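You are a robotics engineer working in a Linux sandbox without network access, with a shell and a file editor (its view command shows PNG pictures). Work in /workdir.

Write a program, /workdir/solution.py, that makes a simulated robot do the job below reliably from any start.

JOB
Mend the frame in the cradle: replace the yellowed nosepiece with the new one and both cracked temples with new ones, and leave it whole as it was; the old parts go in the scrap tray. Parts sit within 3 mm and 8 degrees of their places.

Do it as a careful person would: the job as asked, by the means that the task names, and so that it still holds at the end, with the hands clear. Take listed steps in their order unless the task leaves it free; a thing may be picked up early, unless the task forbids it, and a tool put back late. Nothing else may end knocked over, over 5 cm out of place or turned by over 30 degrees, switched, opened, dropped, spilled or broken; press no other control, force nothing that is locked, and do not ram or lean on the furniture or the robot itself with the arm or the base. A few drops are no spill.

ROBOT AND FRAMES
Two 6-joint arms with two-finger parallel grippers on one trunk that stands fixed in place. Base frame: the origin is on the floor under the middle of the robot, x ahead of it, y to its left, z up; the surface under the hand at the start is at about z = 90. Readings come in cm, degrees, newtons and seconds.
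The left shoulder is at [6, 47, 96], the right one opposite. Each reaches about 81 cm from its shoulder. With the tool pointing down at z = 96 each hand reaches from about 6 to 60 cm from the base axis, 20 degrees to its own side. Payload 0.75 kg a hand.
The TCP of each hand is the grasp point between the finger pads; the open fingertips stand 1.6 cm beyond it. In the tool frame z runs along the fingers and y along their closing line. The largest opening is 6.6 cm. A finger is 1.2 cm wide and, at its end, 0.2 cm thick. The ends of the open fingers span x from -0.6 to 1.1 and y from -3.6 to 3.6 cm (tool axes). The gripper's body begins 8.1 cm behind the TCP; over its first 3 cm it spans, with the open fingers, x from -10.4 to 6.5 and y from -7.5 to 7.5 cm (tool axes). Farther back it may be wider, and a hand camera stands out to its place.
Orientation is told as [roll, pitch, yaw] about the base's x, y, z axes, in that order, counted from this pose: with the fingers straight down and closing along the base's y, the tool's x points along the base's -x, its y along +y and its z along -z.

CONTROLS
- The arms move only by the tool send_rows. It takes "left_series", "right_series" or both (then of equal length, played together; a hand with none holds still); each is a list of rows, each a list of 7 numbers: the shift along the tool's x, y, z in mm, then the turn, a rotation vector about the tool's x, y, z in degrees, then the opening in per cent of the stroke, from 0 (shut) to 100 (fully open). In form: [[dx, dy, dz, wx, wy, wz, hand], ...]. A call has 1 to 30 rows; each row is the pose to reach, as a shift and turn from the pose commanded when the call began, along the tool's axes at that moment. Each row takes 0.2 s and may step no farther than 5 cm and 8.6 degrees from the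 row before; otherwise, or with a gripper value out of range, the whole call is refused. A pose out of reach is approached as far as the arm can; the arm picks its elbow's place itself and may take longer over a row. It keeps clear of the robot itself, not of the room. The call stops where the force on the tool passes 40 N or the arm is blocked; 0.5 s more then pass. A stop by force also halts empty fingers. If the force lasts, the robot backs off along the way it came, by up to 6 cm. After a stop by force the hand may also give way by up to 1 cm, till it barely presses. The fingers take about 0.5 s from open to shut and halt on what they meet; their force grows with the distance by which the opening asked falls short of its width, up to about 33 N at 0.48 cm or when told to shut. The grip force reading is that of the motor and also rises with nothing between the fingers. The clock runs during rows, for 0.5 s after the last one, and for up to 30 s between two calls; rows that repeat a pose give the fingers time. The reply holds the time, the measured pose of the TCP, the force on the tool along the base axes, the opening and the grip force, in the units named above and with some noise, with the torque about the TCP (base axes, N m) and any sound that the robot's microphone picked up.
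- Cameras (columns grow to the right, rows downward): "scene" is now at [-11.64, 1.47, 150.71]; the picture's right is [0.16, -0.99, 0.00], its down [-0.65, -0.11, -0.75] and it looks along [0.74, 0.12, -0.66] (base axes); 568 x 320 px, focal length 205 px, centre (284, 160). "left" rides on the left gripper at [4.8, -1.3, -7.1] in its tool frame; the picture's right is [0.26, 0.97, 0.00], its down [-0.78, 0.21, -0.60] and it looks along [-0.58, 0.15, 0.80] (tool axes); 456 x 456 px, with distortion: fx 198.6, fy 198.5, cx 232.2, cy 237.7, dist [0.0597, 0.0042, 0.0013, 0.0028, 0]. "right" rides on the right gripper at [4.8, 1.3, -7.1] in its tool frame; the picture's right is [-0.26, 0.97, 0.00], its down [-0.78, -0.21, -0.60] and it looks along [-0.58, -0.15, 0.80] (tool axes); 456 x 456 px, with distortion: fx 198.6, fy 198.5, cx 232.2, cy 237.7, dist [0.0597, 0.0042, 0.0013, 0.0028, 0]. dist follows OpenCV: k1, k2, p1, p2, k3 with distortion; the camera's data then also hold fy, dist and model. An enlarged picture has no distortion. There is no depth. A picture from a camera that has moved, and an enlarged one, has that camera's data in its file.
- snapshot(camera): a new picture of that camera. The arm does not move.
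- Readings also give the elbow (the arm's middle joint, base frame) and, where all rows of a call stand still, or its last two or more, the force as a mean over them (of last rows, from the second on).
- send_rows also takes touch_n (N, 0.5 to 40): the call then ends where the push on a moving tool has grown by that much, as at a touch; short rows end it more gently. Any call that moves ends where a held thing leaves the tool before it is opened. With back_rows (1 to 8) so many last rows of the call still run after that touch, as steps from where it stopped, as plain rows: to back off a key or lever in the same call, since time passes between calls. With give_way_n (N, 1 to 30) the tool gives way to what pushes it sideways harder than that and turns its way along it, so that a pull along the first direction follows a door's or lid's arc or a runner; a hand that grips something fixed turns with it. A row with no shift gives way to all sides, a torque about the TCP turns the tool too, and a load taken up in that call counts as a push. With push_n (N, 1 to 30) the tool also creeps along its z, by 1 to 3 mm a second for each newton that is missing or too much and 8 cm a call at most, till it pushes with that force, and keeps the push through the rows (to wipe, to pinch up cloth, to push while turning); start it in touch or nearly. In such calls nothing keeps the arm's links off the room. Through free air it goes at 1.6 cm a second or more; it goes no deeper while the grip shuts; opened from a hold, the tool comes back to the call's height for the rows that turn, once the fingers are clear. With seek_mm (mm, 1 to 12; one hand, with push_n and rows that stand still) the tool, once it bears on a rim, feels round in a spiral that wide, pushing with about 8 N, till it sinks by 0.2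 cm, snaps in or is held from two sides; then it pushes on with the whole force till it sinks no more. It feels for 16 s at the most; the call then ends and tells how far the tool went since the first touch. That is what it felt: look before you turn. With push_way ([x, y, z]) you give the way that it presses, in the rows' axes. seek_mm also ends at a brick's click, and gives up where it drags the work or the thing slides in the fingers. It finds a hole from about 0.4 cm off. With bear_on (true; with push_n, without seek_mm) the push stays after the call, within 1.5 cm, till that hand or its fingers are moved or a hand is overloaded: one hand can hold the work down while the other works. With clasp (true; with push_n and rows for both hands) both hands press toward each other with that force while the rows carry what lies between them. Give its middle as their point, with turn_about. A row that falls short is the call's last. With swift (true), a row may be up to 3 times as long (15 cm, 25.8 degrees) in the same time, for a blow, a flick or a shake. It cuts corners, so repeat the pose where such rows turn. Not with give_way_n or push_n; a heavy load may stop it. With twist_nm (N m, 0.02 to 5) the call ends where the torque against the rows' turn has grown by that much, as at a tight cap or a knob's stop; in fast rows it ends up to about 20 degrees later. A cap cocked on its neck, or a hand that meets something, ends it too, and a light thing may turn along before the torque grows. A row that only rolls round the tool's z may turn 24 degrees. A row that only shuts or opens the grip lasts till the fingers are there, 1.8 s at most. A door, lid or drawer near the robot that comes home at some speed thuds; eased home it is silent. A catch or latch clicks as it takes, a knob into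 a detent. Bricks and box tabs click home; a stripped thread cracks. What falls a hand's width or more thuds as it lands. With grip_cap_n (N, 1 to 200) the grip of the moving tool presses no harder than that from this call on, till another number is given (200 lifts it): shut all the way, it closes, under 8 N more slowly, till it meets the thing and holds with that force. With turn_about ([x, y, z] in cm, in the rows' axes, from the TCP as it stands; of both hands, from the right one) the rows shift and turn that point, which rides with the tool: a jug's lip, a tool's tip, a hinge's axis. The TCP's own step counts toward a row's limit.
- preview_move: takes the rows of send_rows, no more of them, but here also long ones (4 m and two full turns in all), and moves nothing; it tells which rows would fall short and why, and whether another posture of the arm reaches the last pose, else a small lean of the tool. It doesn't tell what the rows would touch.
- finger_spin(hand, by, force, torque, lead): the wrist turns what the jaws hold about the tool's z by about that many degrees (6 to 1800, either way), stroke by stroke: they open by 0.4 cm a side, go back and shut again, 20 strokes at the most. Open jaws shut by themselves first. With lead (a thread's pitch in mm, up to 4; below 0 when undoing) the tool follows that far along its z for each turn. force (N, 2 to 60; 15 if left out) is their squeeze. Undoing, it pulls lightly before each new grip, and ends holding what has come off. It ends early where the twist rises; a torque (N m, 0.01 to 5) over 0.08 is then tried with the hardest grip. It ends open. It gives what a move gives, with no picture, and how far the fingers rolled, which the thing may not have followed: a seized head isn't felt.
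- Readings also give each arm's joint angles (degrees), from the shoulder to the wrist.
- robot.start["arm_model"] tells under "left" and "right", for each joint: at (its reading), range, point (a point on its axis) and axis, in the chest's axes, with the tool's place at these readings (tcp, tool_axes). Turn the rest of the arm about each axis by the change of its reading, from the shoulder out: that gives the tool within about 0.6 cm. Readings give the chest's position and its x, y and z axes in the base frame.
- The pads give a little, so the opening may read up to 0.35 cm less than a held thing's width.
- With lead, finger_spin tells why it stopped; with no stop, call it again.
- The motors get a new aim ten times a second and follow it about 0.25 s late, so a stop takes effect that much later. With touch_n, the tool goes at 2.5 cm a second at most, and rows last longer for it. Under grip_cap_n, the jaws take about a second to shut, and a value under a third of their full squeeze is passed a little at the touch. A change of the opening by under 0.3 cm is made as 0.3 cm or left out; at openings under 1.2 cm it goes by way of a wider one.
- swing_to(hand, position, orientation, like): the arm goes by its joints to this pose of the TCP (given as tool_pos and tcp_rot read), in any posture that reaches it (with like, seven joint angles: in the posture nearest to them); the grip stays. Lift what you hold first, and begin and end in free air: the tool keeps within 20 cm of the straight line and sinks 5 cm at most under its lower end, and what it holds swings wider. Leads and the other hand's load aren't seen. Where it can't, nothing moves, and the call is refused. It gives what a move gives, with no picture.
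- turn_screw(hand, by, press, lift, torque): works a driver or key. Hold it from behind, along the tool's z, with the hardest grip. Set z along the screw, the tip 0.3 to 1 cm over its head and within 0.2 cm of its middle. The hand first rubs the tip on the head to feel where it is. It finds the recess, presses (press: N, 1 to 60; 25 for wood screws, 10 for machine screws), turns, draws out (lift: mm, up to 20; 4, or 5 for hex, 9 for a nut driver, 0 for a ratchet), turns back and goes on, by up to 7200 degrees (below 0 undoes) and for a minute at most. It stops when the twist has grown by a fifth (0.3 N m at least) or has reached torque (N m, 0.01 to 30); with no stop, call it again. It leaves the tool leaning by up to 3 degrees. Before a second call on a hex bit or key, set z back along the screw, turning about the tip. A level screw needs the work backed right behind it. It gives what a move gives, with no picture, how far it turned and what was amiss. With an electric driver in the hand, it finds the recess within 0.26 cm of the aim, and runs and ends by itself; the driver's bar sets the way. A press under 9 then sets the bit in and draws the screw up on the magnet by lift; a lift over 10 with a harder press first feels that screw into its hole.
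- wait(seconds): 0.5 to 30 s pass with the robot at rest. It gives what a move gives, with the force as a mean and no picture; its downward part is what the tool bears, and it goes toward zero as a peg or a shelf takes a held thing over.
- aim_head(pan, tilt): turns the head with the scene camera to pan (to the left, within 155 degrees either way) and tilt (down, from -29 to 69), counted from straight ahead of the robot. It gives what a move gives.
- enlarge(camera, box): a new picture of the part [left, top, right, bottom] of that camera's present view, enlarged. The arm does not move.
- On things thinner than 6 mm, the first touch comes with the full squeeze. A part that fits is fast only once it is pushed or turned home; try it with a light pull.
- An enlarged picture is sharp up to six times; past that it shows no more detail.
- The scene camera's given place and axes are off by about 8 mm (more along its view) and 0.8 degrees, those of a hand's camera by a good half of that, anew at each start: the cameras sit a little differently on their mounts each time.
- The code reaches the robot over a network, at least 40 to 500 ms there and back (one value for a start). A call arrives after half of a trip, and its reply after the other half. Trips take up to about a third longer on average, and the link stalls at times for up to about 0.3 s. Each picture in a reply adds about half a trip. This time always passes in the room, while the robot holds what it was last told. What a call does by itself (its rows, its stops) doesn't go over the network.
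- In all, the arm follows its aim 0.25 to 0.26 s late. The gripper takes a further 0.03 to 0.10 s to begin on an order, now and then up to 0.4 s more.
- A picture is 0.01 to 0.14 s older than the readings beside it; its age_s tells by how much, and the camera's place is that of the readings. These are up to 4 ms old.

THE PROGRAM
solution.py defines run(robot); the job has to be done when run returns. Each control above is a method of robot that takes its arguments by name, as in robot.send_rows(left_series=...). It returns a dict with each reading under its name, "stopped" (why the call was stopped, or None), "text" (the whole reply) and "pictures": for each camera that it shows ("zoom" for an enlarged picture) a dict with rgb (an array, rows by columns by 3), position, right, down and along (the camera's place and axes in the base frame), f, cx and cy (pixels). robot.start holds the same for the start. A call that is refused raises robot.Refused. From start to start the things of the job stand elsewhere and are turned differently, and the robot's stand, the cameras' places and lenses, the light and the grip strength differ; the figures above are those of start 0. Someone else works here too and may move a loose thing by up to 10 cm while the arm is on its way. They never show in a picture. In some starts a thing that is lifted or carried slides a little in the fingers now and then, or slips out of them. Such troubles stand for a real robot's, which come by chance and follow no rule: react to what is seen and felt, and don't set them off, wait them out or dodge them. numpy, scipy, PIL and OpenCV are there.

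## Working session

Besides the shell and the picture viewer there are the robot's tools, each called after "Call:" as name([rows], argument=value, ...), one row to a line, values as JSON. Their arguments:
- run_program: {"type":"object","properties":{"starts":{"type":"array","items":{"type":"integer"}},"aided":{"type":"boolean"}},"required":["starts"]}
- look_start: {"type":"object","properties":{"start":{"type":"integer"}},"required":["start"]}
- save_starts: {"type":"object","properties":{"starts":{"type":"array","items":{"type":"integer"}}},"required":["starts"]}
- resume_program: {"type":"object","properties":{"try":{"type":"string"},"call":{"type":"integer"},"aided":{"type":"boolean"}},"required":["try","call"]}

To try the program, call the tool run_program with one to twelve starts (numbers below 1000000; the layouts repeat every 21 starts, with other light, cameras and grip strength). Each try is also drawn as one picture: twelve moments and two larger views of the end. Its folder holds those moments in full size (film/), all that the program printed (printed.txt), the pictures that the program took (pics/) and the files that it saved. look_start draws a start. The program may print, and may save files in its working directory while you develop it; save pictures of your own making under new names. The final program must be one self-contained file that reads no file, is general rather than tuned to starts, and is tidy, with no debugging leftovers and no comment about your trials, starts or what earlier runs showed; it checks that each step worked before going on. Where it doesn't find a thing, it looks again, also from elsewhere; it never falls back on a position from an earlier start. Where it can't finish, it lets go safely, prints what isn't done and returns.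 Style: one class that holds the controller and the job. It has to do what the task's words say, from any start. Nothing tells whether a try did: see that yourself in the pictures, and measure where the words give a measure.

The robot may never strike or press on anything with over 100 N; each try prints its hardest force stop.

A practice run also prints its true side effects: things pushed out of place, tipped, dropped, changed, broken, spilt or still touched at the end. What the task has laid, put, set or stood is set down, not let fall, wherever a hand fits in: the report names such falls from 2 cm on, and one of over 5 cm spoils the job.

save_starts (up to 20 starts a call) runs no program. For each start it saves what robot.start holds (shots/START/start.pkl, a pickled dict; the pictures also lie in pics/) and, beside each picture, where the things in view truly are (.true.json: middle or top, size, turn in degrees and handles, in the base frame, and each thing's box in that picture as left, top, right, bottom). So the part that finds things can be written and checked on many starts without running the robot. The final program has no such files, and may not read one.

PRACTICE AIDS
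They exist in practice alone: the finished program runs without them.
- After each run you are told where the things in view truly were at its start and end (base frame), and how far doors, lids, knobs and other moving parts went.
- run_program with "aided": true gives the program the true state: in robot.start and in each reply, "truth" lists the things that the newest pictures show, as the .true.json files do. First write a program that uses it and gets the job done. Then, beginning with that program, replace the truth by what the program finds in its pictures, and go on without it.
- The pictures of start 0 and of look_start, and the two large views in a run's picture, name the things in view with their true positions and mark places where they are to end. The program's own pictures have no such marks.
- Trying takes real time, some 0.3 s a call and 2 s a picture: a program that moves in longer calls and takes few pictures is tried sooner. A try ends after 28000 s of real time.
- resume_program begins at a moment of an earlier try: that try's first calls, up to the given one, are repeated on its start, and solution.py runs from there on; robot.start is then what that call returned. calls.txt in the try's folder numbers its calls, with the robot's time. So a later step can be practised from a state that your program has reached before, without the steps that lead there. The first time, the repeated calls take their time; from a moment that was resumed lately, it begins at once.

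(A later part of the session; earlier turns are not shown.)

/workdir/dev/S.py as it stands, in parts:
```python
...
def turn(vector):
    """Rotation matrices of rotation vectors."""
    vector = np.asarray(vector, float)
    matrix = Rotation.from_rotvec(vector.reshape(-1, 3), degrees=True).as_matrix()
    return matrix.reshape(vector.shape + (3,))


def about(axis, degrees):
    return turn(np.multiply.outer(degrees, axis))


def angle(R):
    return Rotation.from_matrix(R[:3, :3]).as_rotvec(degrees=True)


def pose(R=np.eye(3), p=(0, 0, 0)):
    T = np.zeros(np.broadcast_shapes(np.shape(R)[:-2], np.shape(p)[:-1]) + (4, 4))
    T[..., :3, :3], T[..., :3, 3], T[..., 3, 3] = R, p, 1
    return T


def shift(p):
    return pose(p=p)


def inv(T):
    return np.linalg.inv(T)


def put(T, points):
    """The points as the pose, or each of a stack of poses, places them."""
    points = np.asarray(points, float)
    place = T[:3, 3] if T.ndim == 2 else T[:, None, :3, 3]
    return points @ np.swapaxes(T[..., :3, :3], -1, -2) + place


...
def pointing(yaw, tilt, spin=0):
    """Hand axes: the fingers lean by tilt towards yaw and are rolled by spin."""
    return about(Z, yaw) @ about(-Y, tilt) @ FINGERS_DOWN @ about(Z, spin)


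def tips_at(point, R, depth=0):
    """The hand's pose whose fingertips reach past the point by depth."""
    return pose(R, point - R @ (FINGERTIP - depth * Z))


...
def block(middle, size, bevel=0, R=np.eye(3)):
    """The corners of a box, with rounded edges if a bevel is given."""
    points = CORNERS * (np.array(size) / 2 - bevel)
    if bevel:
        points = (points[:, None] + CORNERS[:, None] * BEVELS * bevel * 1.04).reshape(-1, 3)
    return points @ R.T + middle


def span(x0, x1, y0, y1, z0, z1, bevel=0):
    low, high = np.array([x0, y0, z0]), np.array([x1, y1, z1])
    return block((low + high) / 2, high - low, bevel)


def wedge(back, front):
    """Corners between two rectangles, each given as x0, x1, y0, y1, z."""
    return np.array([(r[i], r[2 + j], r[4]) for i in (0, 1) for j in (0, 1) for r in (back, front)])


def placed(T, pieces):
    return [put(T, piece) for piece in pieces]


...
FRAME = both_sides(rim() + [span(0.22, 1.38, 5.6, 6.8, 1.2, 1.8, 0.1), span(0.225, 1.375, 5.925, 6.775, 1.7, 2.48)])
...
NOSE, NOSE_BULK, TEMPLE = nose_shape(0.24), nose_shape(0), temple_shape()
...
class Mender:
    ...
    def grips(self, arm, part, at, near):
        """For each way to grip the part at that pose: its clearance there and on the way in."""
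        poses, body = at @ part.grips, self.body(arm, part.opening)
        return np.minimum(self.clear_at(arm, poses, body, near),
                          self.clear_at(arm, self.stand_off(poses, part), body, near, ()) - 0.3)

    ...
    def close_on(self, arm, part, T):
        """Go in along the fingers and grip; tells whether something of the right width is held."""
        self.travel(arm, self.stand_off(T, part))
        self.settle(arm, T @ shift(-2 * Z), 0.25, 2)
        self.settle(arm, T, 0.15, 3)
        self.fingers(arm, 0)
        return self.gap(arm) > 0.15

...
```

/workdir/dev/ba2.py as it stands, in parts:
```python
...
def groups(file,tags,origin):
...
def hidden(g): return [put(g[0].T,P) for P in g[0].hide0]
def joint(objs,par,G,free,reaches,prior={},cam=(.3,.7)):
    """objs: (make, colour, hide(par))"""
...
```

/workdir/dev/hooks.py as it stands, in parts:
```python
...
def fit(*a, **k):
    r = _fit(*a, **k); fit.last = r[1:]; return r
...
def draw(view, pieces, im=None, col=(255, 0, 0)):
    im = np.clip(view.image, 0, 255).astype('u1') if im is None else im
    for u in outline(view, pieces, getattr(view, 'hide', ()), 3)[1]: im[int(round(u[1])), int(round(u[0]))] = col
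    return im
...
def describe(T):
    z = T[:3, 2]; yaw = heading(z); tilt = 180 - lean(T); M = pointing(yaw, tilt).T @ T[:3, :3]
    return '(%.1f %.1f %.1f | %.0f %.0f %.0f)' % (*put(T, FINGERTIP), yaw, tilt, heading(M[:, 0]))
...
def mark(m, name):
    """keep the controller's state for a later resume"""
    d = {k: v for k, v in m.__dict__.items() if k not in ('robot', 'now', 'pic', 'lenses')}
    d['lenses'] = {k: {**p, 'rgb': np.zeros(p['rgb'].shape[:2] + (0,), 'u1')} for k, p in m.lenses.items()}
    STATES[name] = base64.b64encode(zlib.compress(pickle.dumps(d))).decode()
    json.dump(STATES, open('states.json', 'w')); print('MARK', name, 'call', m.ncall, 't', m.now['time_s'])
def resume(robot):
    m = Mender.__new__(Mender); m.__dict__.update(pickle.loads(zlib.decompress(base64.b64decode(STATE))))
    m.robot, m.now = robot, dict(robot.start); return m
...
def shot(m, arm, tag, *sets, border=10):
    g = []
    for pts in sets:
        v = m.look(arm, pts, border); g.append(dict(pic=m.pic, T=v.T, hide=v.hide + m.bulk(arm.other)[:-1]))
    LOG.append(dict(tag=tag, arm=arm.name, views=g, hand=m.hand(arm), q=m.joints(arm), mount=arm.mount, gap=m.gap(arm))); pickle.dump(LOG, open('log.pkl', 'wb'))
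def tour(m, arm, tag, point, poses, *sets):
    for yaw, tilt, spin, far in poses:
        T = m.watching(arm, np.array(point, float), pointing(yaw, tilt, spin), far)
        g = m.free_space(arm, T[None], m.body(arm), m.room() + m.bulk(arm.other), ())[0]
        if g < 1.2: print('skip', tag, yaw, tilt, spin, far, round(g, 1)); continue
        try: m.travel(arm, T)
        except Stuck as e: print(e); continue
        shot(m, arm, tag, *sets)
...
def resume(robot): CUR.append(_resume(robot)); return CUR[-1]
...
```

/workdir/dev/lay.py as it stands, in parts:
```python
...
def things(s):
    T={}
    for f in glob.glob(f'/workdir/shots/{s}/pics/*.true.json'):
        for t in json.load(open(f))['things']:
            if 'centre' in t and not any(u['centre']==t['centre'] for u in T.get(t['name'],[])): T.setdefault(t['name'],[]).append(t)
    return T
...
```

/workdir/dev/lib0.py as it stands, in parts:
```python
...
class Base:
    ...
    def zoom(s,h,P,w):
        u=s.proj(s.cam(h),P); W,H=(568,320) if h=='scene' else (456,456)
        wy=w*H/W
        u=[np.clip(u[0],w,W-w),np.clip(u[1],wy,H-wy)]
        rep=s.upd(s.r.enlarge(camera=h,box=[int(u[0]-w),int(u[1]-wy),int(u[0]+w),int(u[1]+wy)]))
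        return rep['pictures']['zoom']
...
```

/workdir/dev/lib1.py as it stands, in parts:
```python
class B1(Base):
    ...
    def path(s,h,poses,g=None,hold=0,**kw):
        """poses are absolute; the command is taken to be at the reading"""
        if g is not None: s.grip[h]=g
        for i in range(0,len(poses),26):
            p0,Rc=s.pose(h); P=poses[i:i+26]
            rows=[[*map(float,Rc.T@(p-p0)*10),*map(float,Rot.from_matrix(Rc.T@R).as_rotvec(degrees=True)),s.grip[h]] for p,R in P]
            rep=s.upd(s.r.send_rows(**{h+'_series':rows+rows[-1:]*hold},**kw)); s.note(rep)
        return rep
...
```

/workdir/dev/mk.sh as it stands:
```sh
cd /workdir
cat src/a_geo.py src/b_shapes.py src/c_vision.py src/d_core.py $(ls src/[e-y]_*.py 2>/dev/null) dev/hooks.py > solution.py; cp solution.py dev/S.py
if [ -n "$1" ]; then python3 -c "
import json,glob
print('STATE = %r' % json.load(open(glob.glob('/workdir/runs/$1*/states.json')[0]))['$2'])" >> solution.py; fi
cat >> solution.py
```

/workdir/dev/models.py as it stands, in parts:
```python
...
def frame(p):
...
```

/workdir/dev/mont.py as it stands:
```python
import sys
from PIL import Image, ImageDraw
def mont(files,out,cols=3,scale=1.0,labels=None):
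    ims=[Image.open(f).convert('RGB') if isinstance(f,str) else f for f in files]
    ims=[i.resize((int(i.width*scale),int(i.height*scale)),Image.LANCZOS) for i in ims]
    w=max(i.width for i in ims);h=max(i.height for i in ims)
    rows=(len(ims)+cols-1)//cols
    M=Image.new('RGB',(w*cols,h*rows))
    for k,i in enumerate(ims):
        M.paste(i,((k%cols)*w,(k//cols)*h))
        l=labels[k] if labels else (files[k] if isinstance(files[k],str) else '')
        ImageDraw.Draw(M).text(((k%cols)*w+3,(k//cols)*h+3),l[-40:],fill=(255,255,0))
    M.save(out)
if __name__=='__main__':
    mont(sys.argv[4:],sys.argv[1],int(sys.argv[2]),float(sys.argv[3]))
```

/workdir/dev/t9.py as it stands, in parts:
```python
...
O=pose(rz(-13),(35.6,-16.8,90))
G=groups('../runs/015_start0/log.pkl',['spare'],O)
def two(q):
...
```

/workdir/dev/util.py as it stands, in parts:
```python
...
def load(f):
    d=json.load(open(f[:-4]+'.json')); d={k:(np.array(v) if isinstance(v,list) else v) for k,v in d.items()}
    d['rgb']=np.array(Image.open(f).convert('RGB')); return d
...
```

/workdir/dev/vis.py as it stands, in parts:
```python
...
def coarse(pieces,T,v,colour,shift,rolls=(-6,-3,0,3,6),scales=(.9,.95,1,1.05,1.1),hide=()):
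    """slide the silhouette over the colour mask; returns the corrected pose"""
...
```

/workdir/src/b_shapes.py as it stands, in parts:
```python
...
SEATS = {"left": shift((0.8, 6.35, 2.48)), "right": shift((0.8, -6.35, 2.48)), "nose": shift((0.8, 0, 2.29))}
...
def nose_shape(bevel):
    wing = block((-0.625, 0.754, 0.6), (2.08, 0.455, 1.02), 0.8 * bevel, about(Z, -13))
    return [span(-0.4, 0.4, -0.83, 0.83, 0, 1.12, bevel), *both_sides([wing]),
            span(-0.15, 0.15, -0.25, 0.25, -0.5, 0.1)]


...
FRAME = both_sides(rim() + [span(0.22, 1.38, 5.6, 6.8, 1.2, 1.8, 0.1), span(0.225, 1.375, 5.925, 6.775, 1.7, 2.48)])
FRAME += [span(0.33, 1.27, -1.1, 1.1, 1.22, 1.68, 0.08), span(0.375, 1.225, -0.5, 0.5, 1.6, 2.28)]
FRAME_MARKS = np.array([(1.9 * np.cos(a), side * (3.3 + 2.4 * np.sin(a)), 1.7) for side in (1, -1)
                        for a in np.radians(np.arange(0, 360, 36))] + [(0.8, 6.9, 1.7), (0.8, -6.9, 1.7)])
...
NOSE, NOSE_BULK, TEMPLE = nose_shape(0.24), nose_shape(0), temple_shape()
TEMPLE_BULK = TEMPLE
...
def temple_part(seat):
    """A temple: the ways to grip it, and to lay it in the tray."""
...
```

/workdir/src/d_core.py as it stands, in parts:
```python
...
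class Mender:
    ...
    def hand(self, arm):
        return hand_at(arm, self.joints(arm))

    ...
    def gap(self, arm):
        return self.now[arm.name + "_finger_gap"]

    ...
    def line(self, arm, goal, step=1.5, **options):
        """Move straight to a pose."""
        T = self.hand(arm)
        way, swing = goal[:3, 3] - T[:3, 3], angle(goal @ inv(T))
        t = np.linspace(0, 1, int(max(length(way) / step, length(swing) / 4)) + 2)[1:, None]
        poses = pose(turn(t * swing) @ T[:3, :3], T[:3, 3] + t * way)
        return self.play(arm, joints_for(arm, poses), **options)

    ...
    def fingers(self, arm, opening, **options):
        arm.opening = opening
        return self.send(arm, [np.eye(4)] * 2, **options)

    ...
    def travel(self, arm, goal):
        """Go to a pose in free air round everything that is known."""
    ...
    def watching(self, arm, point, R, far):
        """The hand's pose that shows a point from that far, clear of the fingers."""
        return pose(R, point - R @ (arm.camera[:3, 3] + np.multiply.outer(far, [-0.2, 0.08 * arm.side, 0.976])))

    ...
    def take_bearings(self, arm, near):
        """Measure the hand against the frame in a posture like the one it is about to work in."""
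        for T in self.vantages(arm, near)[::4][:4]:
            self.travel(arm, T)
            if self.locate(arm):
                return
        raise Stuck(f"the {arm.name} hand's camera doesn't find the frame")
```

```bash
cd /workdir; python3 - <<'E'
import pickle,sys,glob
sys.path.insert(0,'dev')
from util import *
L=pickle.load(open('runs/017_start0/log.pkl','rb'))
z=sorted(glob.glob('runs/017_start0/pics/*zoom.png')); print(z[:5])
mont([z[2]]+[Image.fromarray(g['views'][-1]['pic']['rgb']) for g in L],'dev/m.png',4,1)
E
```

```text
['runs/017_start0/pics/163_zoom.png', 'runs/017_start0/pics/173_zoom.png', 'runs/017_start0/pics/191_zoom.png', 'runs/017_start0/pics/203_zoom.png', 'runs/017_start0/pics/204_zoom.png']
```

View /workdir/dev/m.png

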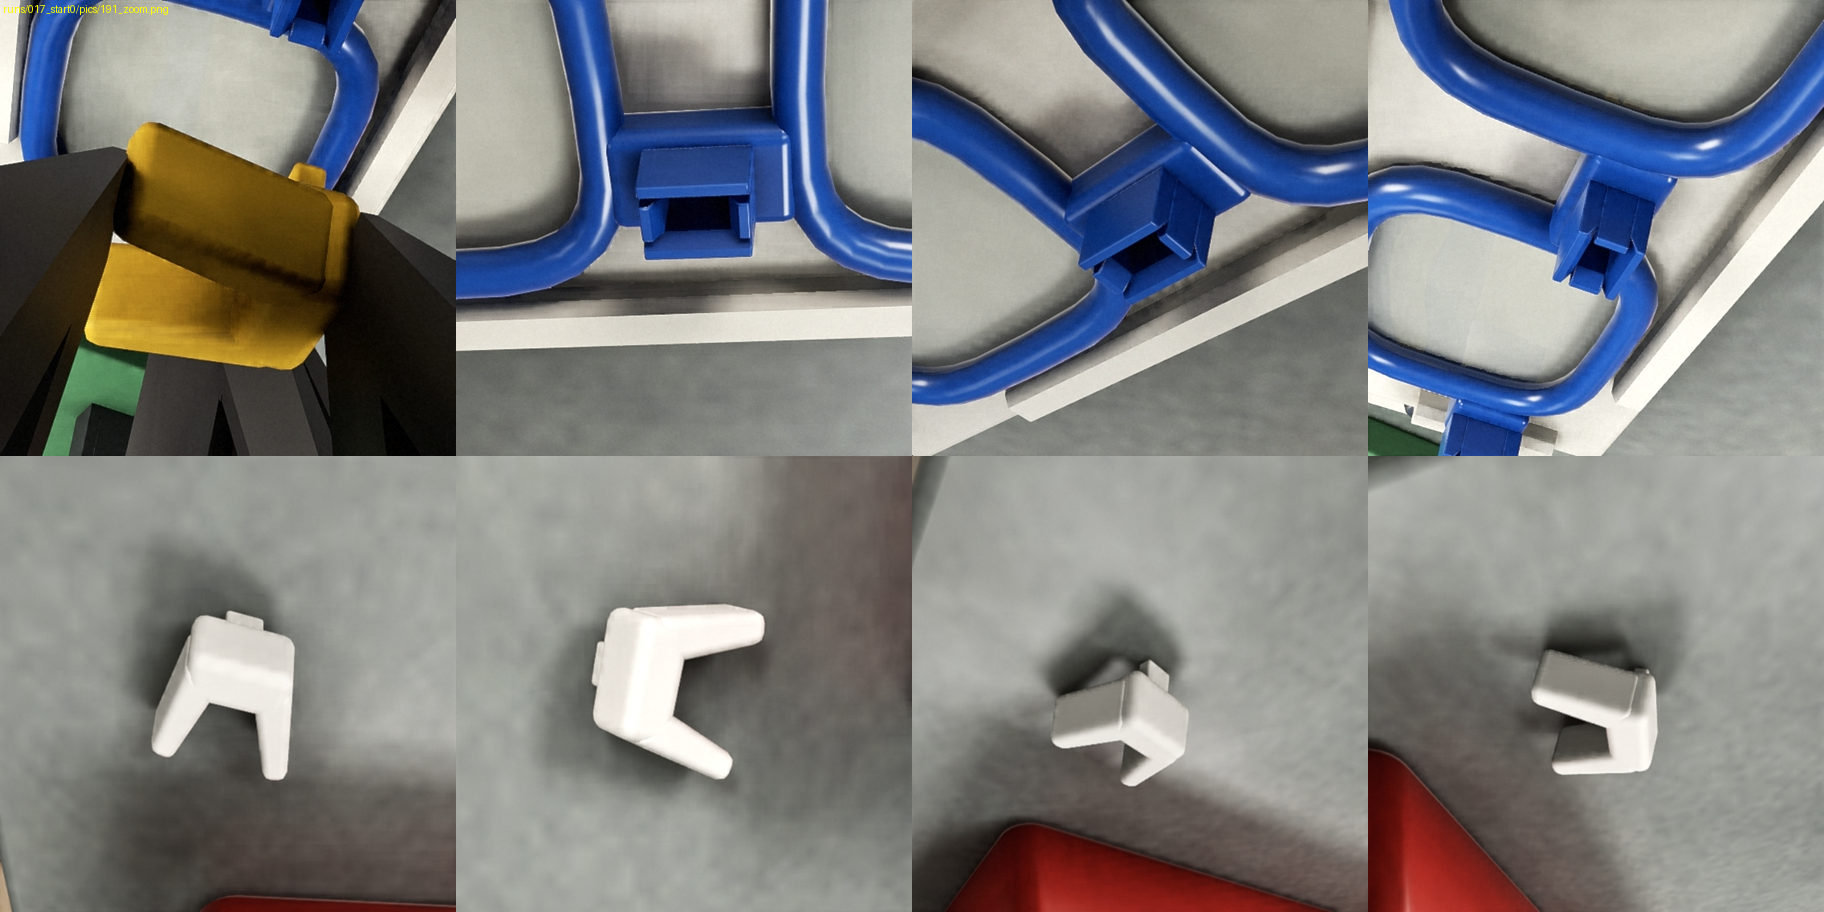

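```bash
cd /workdir/dev; cat > t10.py <<'E'
from ba2 import *
G=groups('../runs/017_start0/log.pkl',['empty'],pose(p=(40,-1,90)))
def fr(q): return S.FRAME[:-2]+[span(q['bx0'],q['bx1'],-1.1,1.1,q['bz0'],q['bz1'],.08),span(.8-q['nw']/2,.8+q['nw']/2,-q['nt']/2,q['nt']/2,1.6,q['nz'])]
q=dict(bx0=.33,bx1=1.27,bz0=1.22,bz1=1.68,nw=.85,nt=1.1,nz=2.28)
print(joint([(fr,'blue',lambda q,v:[S.CRADLE_RIDGE])],q,G,list(q),(16,12,8,6,4,3,3),cam=(1,3)))
G=groups('../runs/017_start0/log.pkl',['new'],pose(p=(49.3,-25.4,90)))+groups('../runs/015_start0/log.pkl',['new'],pose(p=(49.3,-25.4,90)))
def no(q):
    W=S.NOSE[:3]+[span(-q['px']/2,q['px']/2,-q['py']/2,q['py']/2,-q['pl'],.1)]
    T=pose(rz(171)@ry(-q['t']),(0,0,.52))@pose(p=(.6,0,0)); T[2,3]=.52
    return [put(T,P) for P in W]
q=dict(px=.3,py=.6,pl=.5,t=20)
for g in G:
    v=g[0]; m=cv2.GaussianBlur(v.img.min(2),(0,0),1); v.masks['w']=np.clip((m/np.median(m)-1.15)/.15,0,1).astype('f4')
    T=coarse(no(q),np.eye(4),v,'w',60,rolls=(0,),scales=(1,)); T,s,n=fit(no(q),T,g,None,(1,1,1,3,3,6)); print(round(s,2),n,T[:3,3].round(2),angle(T[:3,:3]).round(1)); v.T=inv(T)@v.T
q=joint([(no,None,lambda q,v:[])],q,G,['px','py','pl'],(6,4,3,3),cam=(1,3)); print(q)
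mont([Image.fromarray(draw(g[0],no(q))[100:360,100:360]) for g in G],'m.png',5,1.3)
E
python3 t10.py
```

```text
med 0.38709640947114 [[-0.13  0.05 -0.19 -0.17 -0.22 -0.59]
 [ 0.01  0.06 -0.05  0.06 -0.05 -0.06]
 [ 0.12  0.06  0.04  0.08 -0.17  0.13]]
{'bx0': 0.35, 'bx1': 1.262, 'bz0': 1.177, 'bz1': 1.678, 'nw': 0.759, 'nt': 1.046, 'nz': 2.278}
0.86 142 [ 0.05  0.16 -0.1 ] [ 0.4 -1.3  0.3]
0.71 130 [ 0.04  0.15 -0.11] [-0.7 -0.4 -0.1]
0.91 117 [ 0.13  0.07 -0.13] [-0.1  0.1  0. ]
0.87 131 [ 0.15  0.08 -0.04] [-1.  -0.6 -1. ]
0.5 67 [-1.26  0.45  0.09] [-0.9  0.   6.7]
med 0.32812335622419964 [[-0.01  0.    0.01 -0.01  0.06  0.01]
 [-0.01  0.    0.02  0.03  0.06  0.02]
 [-0.02 -0.02  0.02 -0.13  0.16  0.18]
 [ 0.    0.01 -0.01 -0.15 -0.27 -0.28]
 [-0.26 -0.22  0.08 -1.26 -0.35 -2.49]]
{'px': 0.305, 'py': 0.574, 'pl': 0.487, 't': 20.0}
```

View /workdir/dev/m.png

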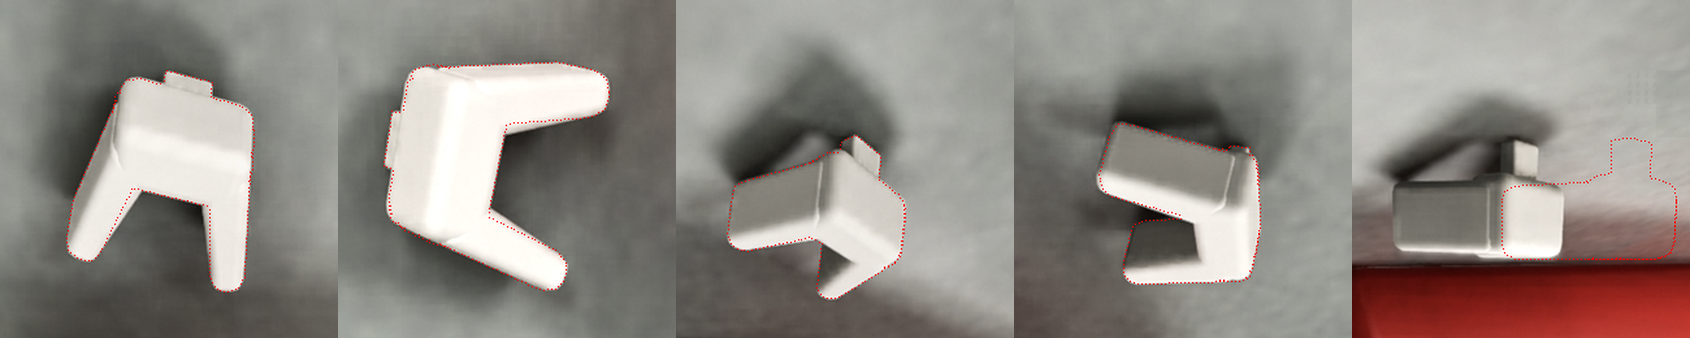

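```bash
cd /workdir; sed -i 's/span(0.375, 1.225, -0.5, 0.5, 1.6, 2.28)/span(0.42, 1.18, -0.525, 0.525, 1.6, 2.28)/; s/span(0.33, 1.27, -1.1, 1.1, 1.22, 1.68, 0.08)/span(0.34, 1.26, -1.1, 1.1, 1.2, 1.68, 0.08)/; s/span(-0.15, 0.15, -0.25, 0.25, -0.5, 0.1)/span(-0.15, 0.15, -0.29, 0.29, -0.5, 0.1)/' src/b_shapes.py
bash dev/mk.sh 017 empty <<'E'
def test(robot):
    m=resume(robot); a=m.right; h=m.left
    board=pose(about(Z,-13),(35.6,-16.8,90))
    for i,s in enumerate((1,-1)): m.things[f'spare{i}']=placed(board@shift((4.5,2.4*s,1.6)),TEMPLE_BULK); m.things[f'holder{i}']=[put(board,span(3.65,5.35,2.4*s-.5,2.4*s+.5,0,3.4))]
    p=temple_part('right'); at=board@shift((4.5,2.4,1.6)); seat=m.frame@SEATS['right']
    m.take_bearings(a,m.watching(a,np.array([40,-1,91.5]),pointing(20,40),20)); print(fit.last)
    g1=m.grips(a,p,at,('spare0','holder0','bench')); g2=m.grips(a,p,seat,('cradle','bench'))
    sc=np.minimum(np.minimum(g1,g2),2)-p.grip_cost
    for i in np.argsort(-sc)[:6]: print(describe(p.grips[i]),g1[i].round(1),g2[i].round(1))
    G=tips_at(np.array([0,0,4.5]),pointing(0,45,0),.9)
    m.fingers(a,2.2); print(m.close_on(a,p,at@G),m.gap(a))
    T=m.hand(a); p.in_hand=inv(T)@at; m.line(a,shift(4*Z)@T); a.load=p; del m.things['spare0']
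    print(m.gap(a)); mark(m,'picked')
    m.travel(a,shift(3*Z)@seat@inv(p.in_hand)); P=put(m.hand(a)@p.in_hand,np.concatenate(TEMPLE)); lo=P[P[:,2]<P[:,2].min()+1]
    F=put(m.frame,FRAME_MARKS)
    shot(m,a,'own',np.r_[P,F],F,lo+block(0,(3,3,3)).repeat(len(lo)//8+1,0)[:len(lo)])
    c=P.mean(0)
    tour(m,h,'side',c-2*Z,[(-50,50,0,22),(-75,50,0,22),(-95,50,0,22),(-75,60,0,18),(-60,50,180,20)],np.r_[P,F],F,P,P[-8:].mean(0)+block(0,(2,2,2)))
    mark(m,'hover')
E
```

```text
(no output)
```

Call:
resume_program(try="017_start0", call=176)

```text
start 0: the program ran to its end; ended at 334 s after 17 calls; force stops 0; side effects: mend left is still touched; picture: runs/018_start0/film.png
truly, at the start (base frame, cm): glasses front middle [40.0, -1.0, 91.8], turned -90.0 degrees; new nosepiece middle [49.3, -25.4, 90.6], turned 81.0 degrees; new temple middle [39.6, -15.2, 97.9], turned -103.0 degrees; new temple middle [38.5, -19.9, 97.9], turned -103.0 degrees; cracked temple middle [39.9, 5.4, 98.9], turned -90.0 degrees; cracked temple middle [39.9, -7.3, 98.9], turned -90.0 degrees; scrap tray top [39.5, 17.5, 90.4], turned -90.0 degrees; spares board middle [35.6, -16.8, 91.7], turned -103.0 degrees; scrap tray middle [39.5, 17.5, 91.7], turned -90.0 degrees; blue round glasses left temple middle [55.4, -14.5, 92.9], turned to 0.0 degrees (shut 85.0, open 0.0); optical screwdriver middle [54.7, 17.4, 90.5], turned -84.0 degrees; glasses middle [62.0, -22.0, 92.5], turned 0.0 degrees; job tray middle [62.0, -14.0, 92.1], turned 0.0 degrees; right bench top drawer middle [41.6, -2.0, 77.3], slid to -0.0 (shut 0.0, open 29.0); black glasses case lid middle [57.0, 36.0, 94.6], turned to -0.0 degrees (shut 0.0, open 105.0); blue round glasses right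 temple middle [68.6, -14.5, 92.9], turned to 0.0 degrees (shut 85.0, open 0.0)
truly, at the end (base frame, cm): glasses front middle [40.0, -1.1, 91.8], turned -91.0 degrees; new nosepiece middle [49.3, -25.4, 90.6], turned 81.0 degrees; new temple middle [40.1, -7.0, 101.9], turned -90.0 degrees; yellowed nosepiece middle [39.4, 18.0, 91.3], turned -97.0 degrees; cracked temple middle [40.0, 17.8, 90.6], turned 73.0 degrees; cracked temple middle [40.9, 20.4, 90.9], turned -165.0 degrees; scrap tray top [39.5, 17.5, 90.4], turned -90.0 degrees; spares board middle [35.5, -16.9, 91.7], turned -104.0 degrees; blue round glasses left temple middle [55.4, -14.5, 92.9], turned to 0.0 degrees (shut 85.0, open 0.0); scrap tray middle [39.5, 17.5, 91.7], turned -90.0 degrees; right bench top drawer middle [41.6, -2.0, 77.3], slid to -0.0 (shut 0.0, open 29.0); job tray middle [62.0, -14.0, 92.1], turned 0.0 degrees; optical screwdriver middle [54.7, 17.4, 90.5], turned -84.0 degrees; glasses middle [62.0, -22.0, 92.5], turned 0.0 degrees; nose pad pliers middle [64.7, 8.1, 90.5], turned 80.0 degrees; blue round glasses right temple middle [68.6, -14.5, 92.9], turned to 0.0 degrees (shut 85.0, open 0.0)
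truly, parts that move: blue round glasses left temple turns from 85 (shut) to 0 (open) degrees: 0 at the start, 0 to 0 on the way, 0 at the end; right bench top drawer slides from 0 (shut) to 290 (open) mm: -0 at the start, -0 to -0 on the way, -0 at the end; black glasses case lid turns from 0 (shut) to 105 (open) degrees: -0 at the start, -0 to -0 on the way, -0 at the end; blue round glasses right temple turns from 85 (shut) to 0 (open) degrees: 0 at the start, 0 to 0 on the way, 0 at the end; nose pad pliers arm turns from 0 (shut) to 25 (open) degrees: -0 at the start, -0 to -0 on the way, -0 at the end
(np.float64(0.7159420289855073), np.int64(247))
(0.6 0.0 4.9 | 0 80 0) 2.1 3.4
(0.6 0.0 6.3 | 0 70 180) 2.0 3.0
(0.6 0.0 6.4 | 0 80 0) 2.1 3.6
(0.7 0.0 6.5 | 0 90 0) 2.2 3.1
(0.7 0.0 8.0 | 0 90 0) 2.1 3.6
(0.6 0.0 3.2 | 0 60 0) 1.8 2.8
True 0.32
0.32
MARK picked call 184 t 324.9
skip side -50 50 0 22 0.7
skip side -75 50 0 22 0.4
skip side -75 60 0 18 -0.9
skip side -60 50 180 20 -inf
MARK hover call 193 t 332.1
MARK end call 193 t 332.1
```

```bash
cd /workdir; python3 - <<'E'
import pickle,sys,glob
sys.path.insert(0,'dev')
from util import *
L=pickle.load(open('runs/018_start0/log.pkl','rb'))
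mont([Image.fromarray(v['pic']['rgb']) for g in L for v in g['views']],'dev/m.png',4,1)
E
```

```text
(no output)
```

View /workdir/dev/m.png

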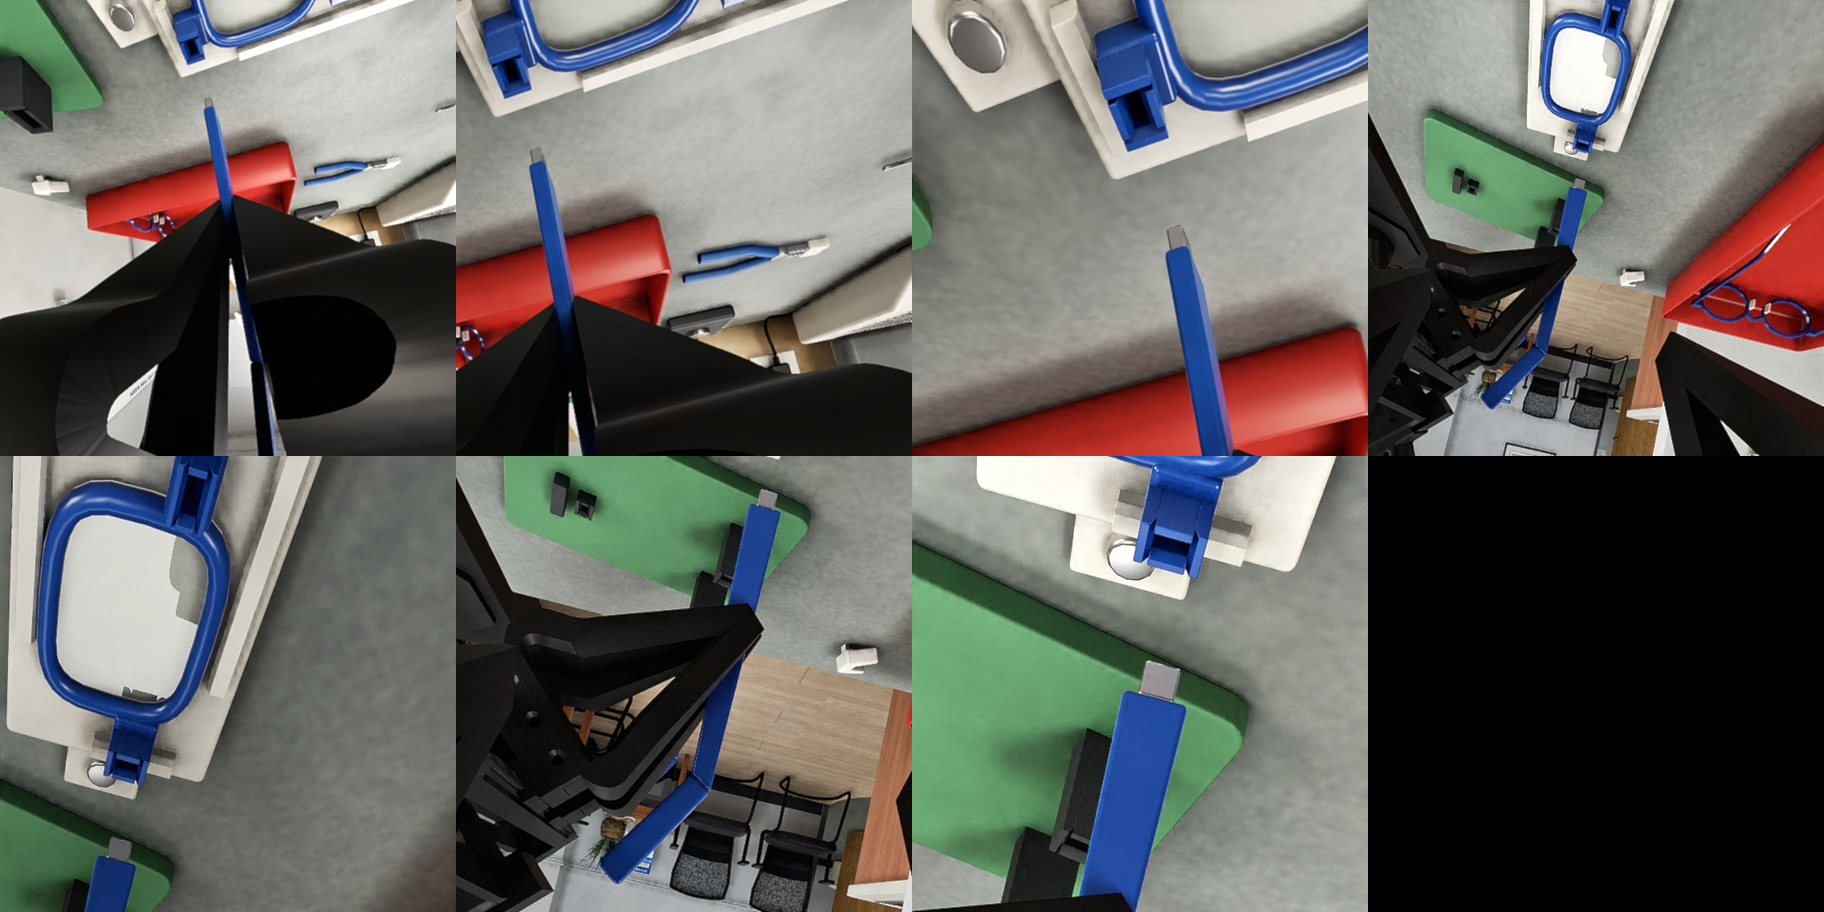

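```bash
cd /workdir/dev; cat > t11.py <<'E'
from ba2 import *
G=groups('../runs/018_start0/log.pkl',['own','side'],pose(p=(40,-1,90)))
def te(q,peg=False):
    R=ry(-q['ea']); T=pose(turn([q['a'],q['b'],q['c']]),(q['x'],q['y'],q['z']))
    W=[S.wedge((-q['w']/2,q['w']/2,-q['t']/2,q['t']/2,0),(-q['w2']/2+q['dx'],q['w2']/2+q['dx'],-q['t']/2,q['t']/2,q['l'])),block(np.array([q['ex'],0,q['l']+q['ez']])+R[:,2]*q['el']/2,[q['ew'],q['t'],q['el']],0,R)]
    if peg: W=[span(-q['pw']/2+q['px'],q['pw']/2+q['px'],-q['pt']/2,q['pt']/2,-q['pl'],.1)]
    return [put(T,P) for P in W]
q=dict(w=1.2,w2=.8,t=.4,l=10.1,ea=30,el=3.5,ew=.85,ex=-.27,ez=0,dx=0,a=0,b=0,c=0,x=.8,y=-6.35,z=5.48,pw=.6,pt=.3,pl=.6,px=0)
for g in G:
    T=coarse(S.FRAME,np.eye(4),g[1],'blue',60); T,s,n=fit(S.FRAME,T,g,'blue',(2,2,2,6,6,6),hide=hidden(g)); print(s,n,T[:3,3].round(2),angle(T[:3,:3]).round(1))
    for v in g: v.T=inv(T)@v.T
for g in G:
    for v in g: v.hide0=[P for P in v.hide0[:2]] if g is G[0] else v.hide0[:4]+v.hide0[-5:-3]
objs=[(lambda q:S.FRAME,'blue',lambda q,v:[]),(te,'blue',lambda q,v:[])]
q=joint(objs,q,G,'x y z a b c'.split(),(30,20,14,8),dict(a=3,b=3,c=2),cam=(1,3))
q=joint(objs,q,G,'x y z a b c w w2 t l ea el ew ex ez'.split(),(12,8,6,4,3,3),dict(a=3,b=3,c=2,ea=5),cam=(1,3))
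q=joint(objs+[(lambda q:te(q,True),None,lambda q,v:te(q))],q,G,'pw pt pl px'.split(),(8,5,3,3),cam=(1,3)); print(q)
P=np.concatenate(te({**q,**dict(a=0,b=0,c=0,x=0,y=0,z=0)})); print(P.min(0),P.max(0))
mont([Image.fromarray(draw(v,te(q)+te(q,1)+S.FRAME,hidden(g),(255,255,0))) for g in G for v in g[-2:]],'m.png',4,1)
E
python3 t11.py
```

```text
0.8758169934640523 402 [ 0.07 -0.01 -0.07] [-0.1 -0.6 -0.5]
0.8830188679245283 702 [0.27 0.02 0.17] [ 0.3 -0.6 -0.3]
med 0.4938787003635482 [[ 0.16 -0.04 -0.12 -1.16  4.04 -2.38]
 [-0.01 -0.02 -0.02 -0.05 -0.18  0.12]]
med 0.2933709415505209 [[-0.18  0.02  0.1   1.15 -3.89  2.42]
 [ 0.01  0.02  0.02  0.05  0.16 -0.15]]
med 0.2982352590631066 [[-0.01  0.    0.02  0.03  0.21 -0.01]
 [ 0.   -0.   -0.   -0.01 -0.   -0.  ]]
{'w': 1.108, 'w2': 0.672, 't': 0.283, 'l': 10.183, 'ea': 32.885, 'el': 3.574, 'ew': 0.881, 'ex': -0.272, 'ez': -0.064, 'dx': 0.0, 'a': -0.015, 'b': 0.029, 'c': 0.833, 'x': 1.129, 'y': -6.111, 'z': 5.387, 'pw': 0.581, 'pt': 0.365, 'pl': 0.57, 'px': 0.013}
[-2.58 -0.14  0.  ] [ 0.55  0.14 13.36]
```

View /workdir/dev/m.png

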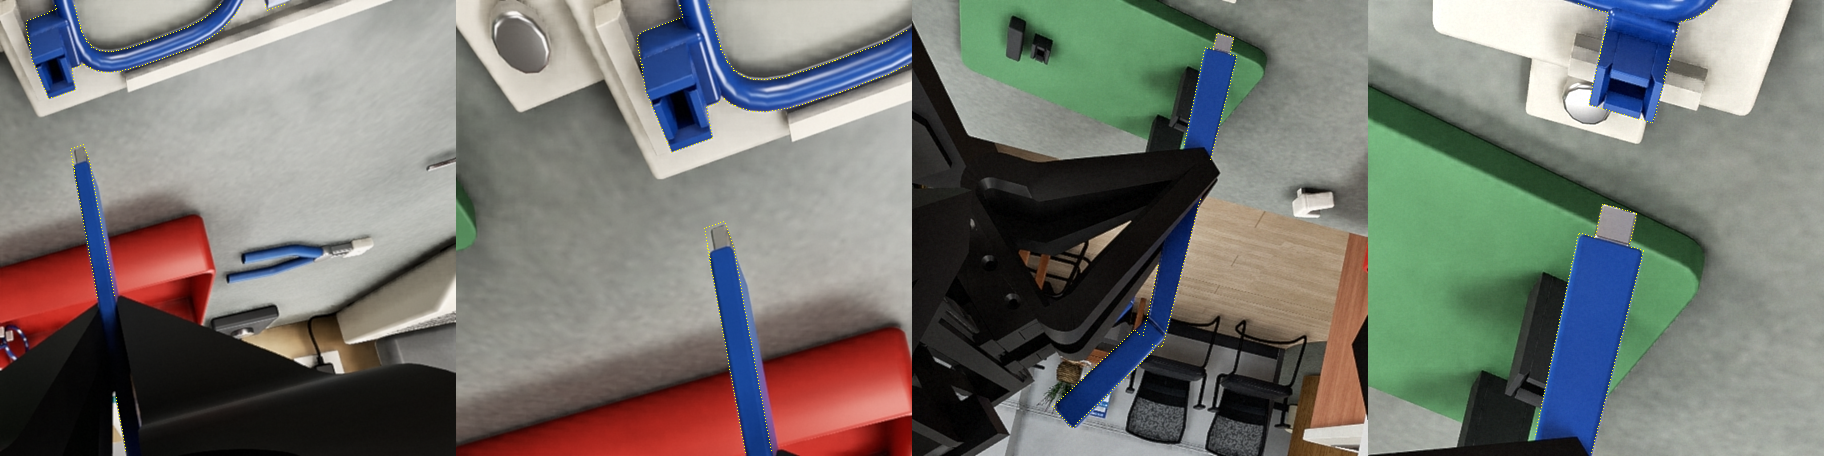

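```bash
cd /workdir/dev; cat >> t11.py <<'E'
v=G[0][2]; im=draw(v,te(q)+te(q,1),(),(255,255,0),k=4)[880:1500,950:1400]
Image.fromarray(im).save('m.png'); print(v.rgb[300,258:298:2].tolist()); print(v.rgb[400,272:322:3].tolist())
E
python3 t11.py | tail -2
```

```text
[[176, 174, 167], [169, 173, 177], [21, 45, 88], [22, 62, 133], [25, 68, 147], [25, 68, 147], [25, 69, 148], [25, 69, 148], [24, 68, 147], [25, 68, 148], [26, 69, 148], [26, 70, 150], [28, 72, 153], [29, 70, 150], [47, 81, 149], [102, 129, 181], [100, 126, 176], [102, 126, 170], [155, 163, 178], [175, 173, 167]]
[[168, 39, 30], [170, 40, 31], [164, 54, 58], [23, 38, 96], [24, 67, 145], [23, 66, 145], [22, 64, 144], [23, 66, 145], [23, 65, 145], [24, 67, 147], [28, 71, 155], [48, 68, 146], [120, 94, 160], [137, 93, 158], [170, 51, 60], [185, 54, 45], [185, 53, 44]]
```

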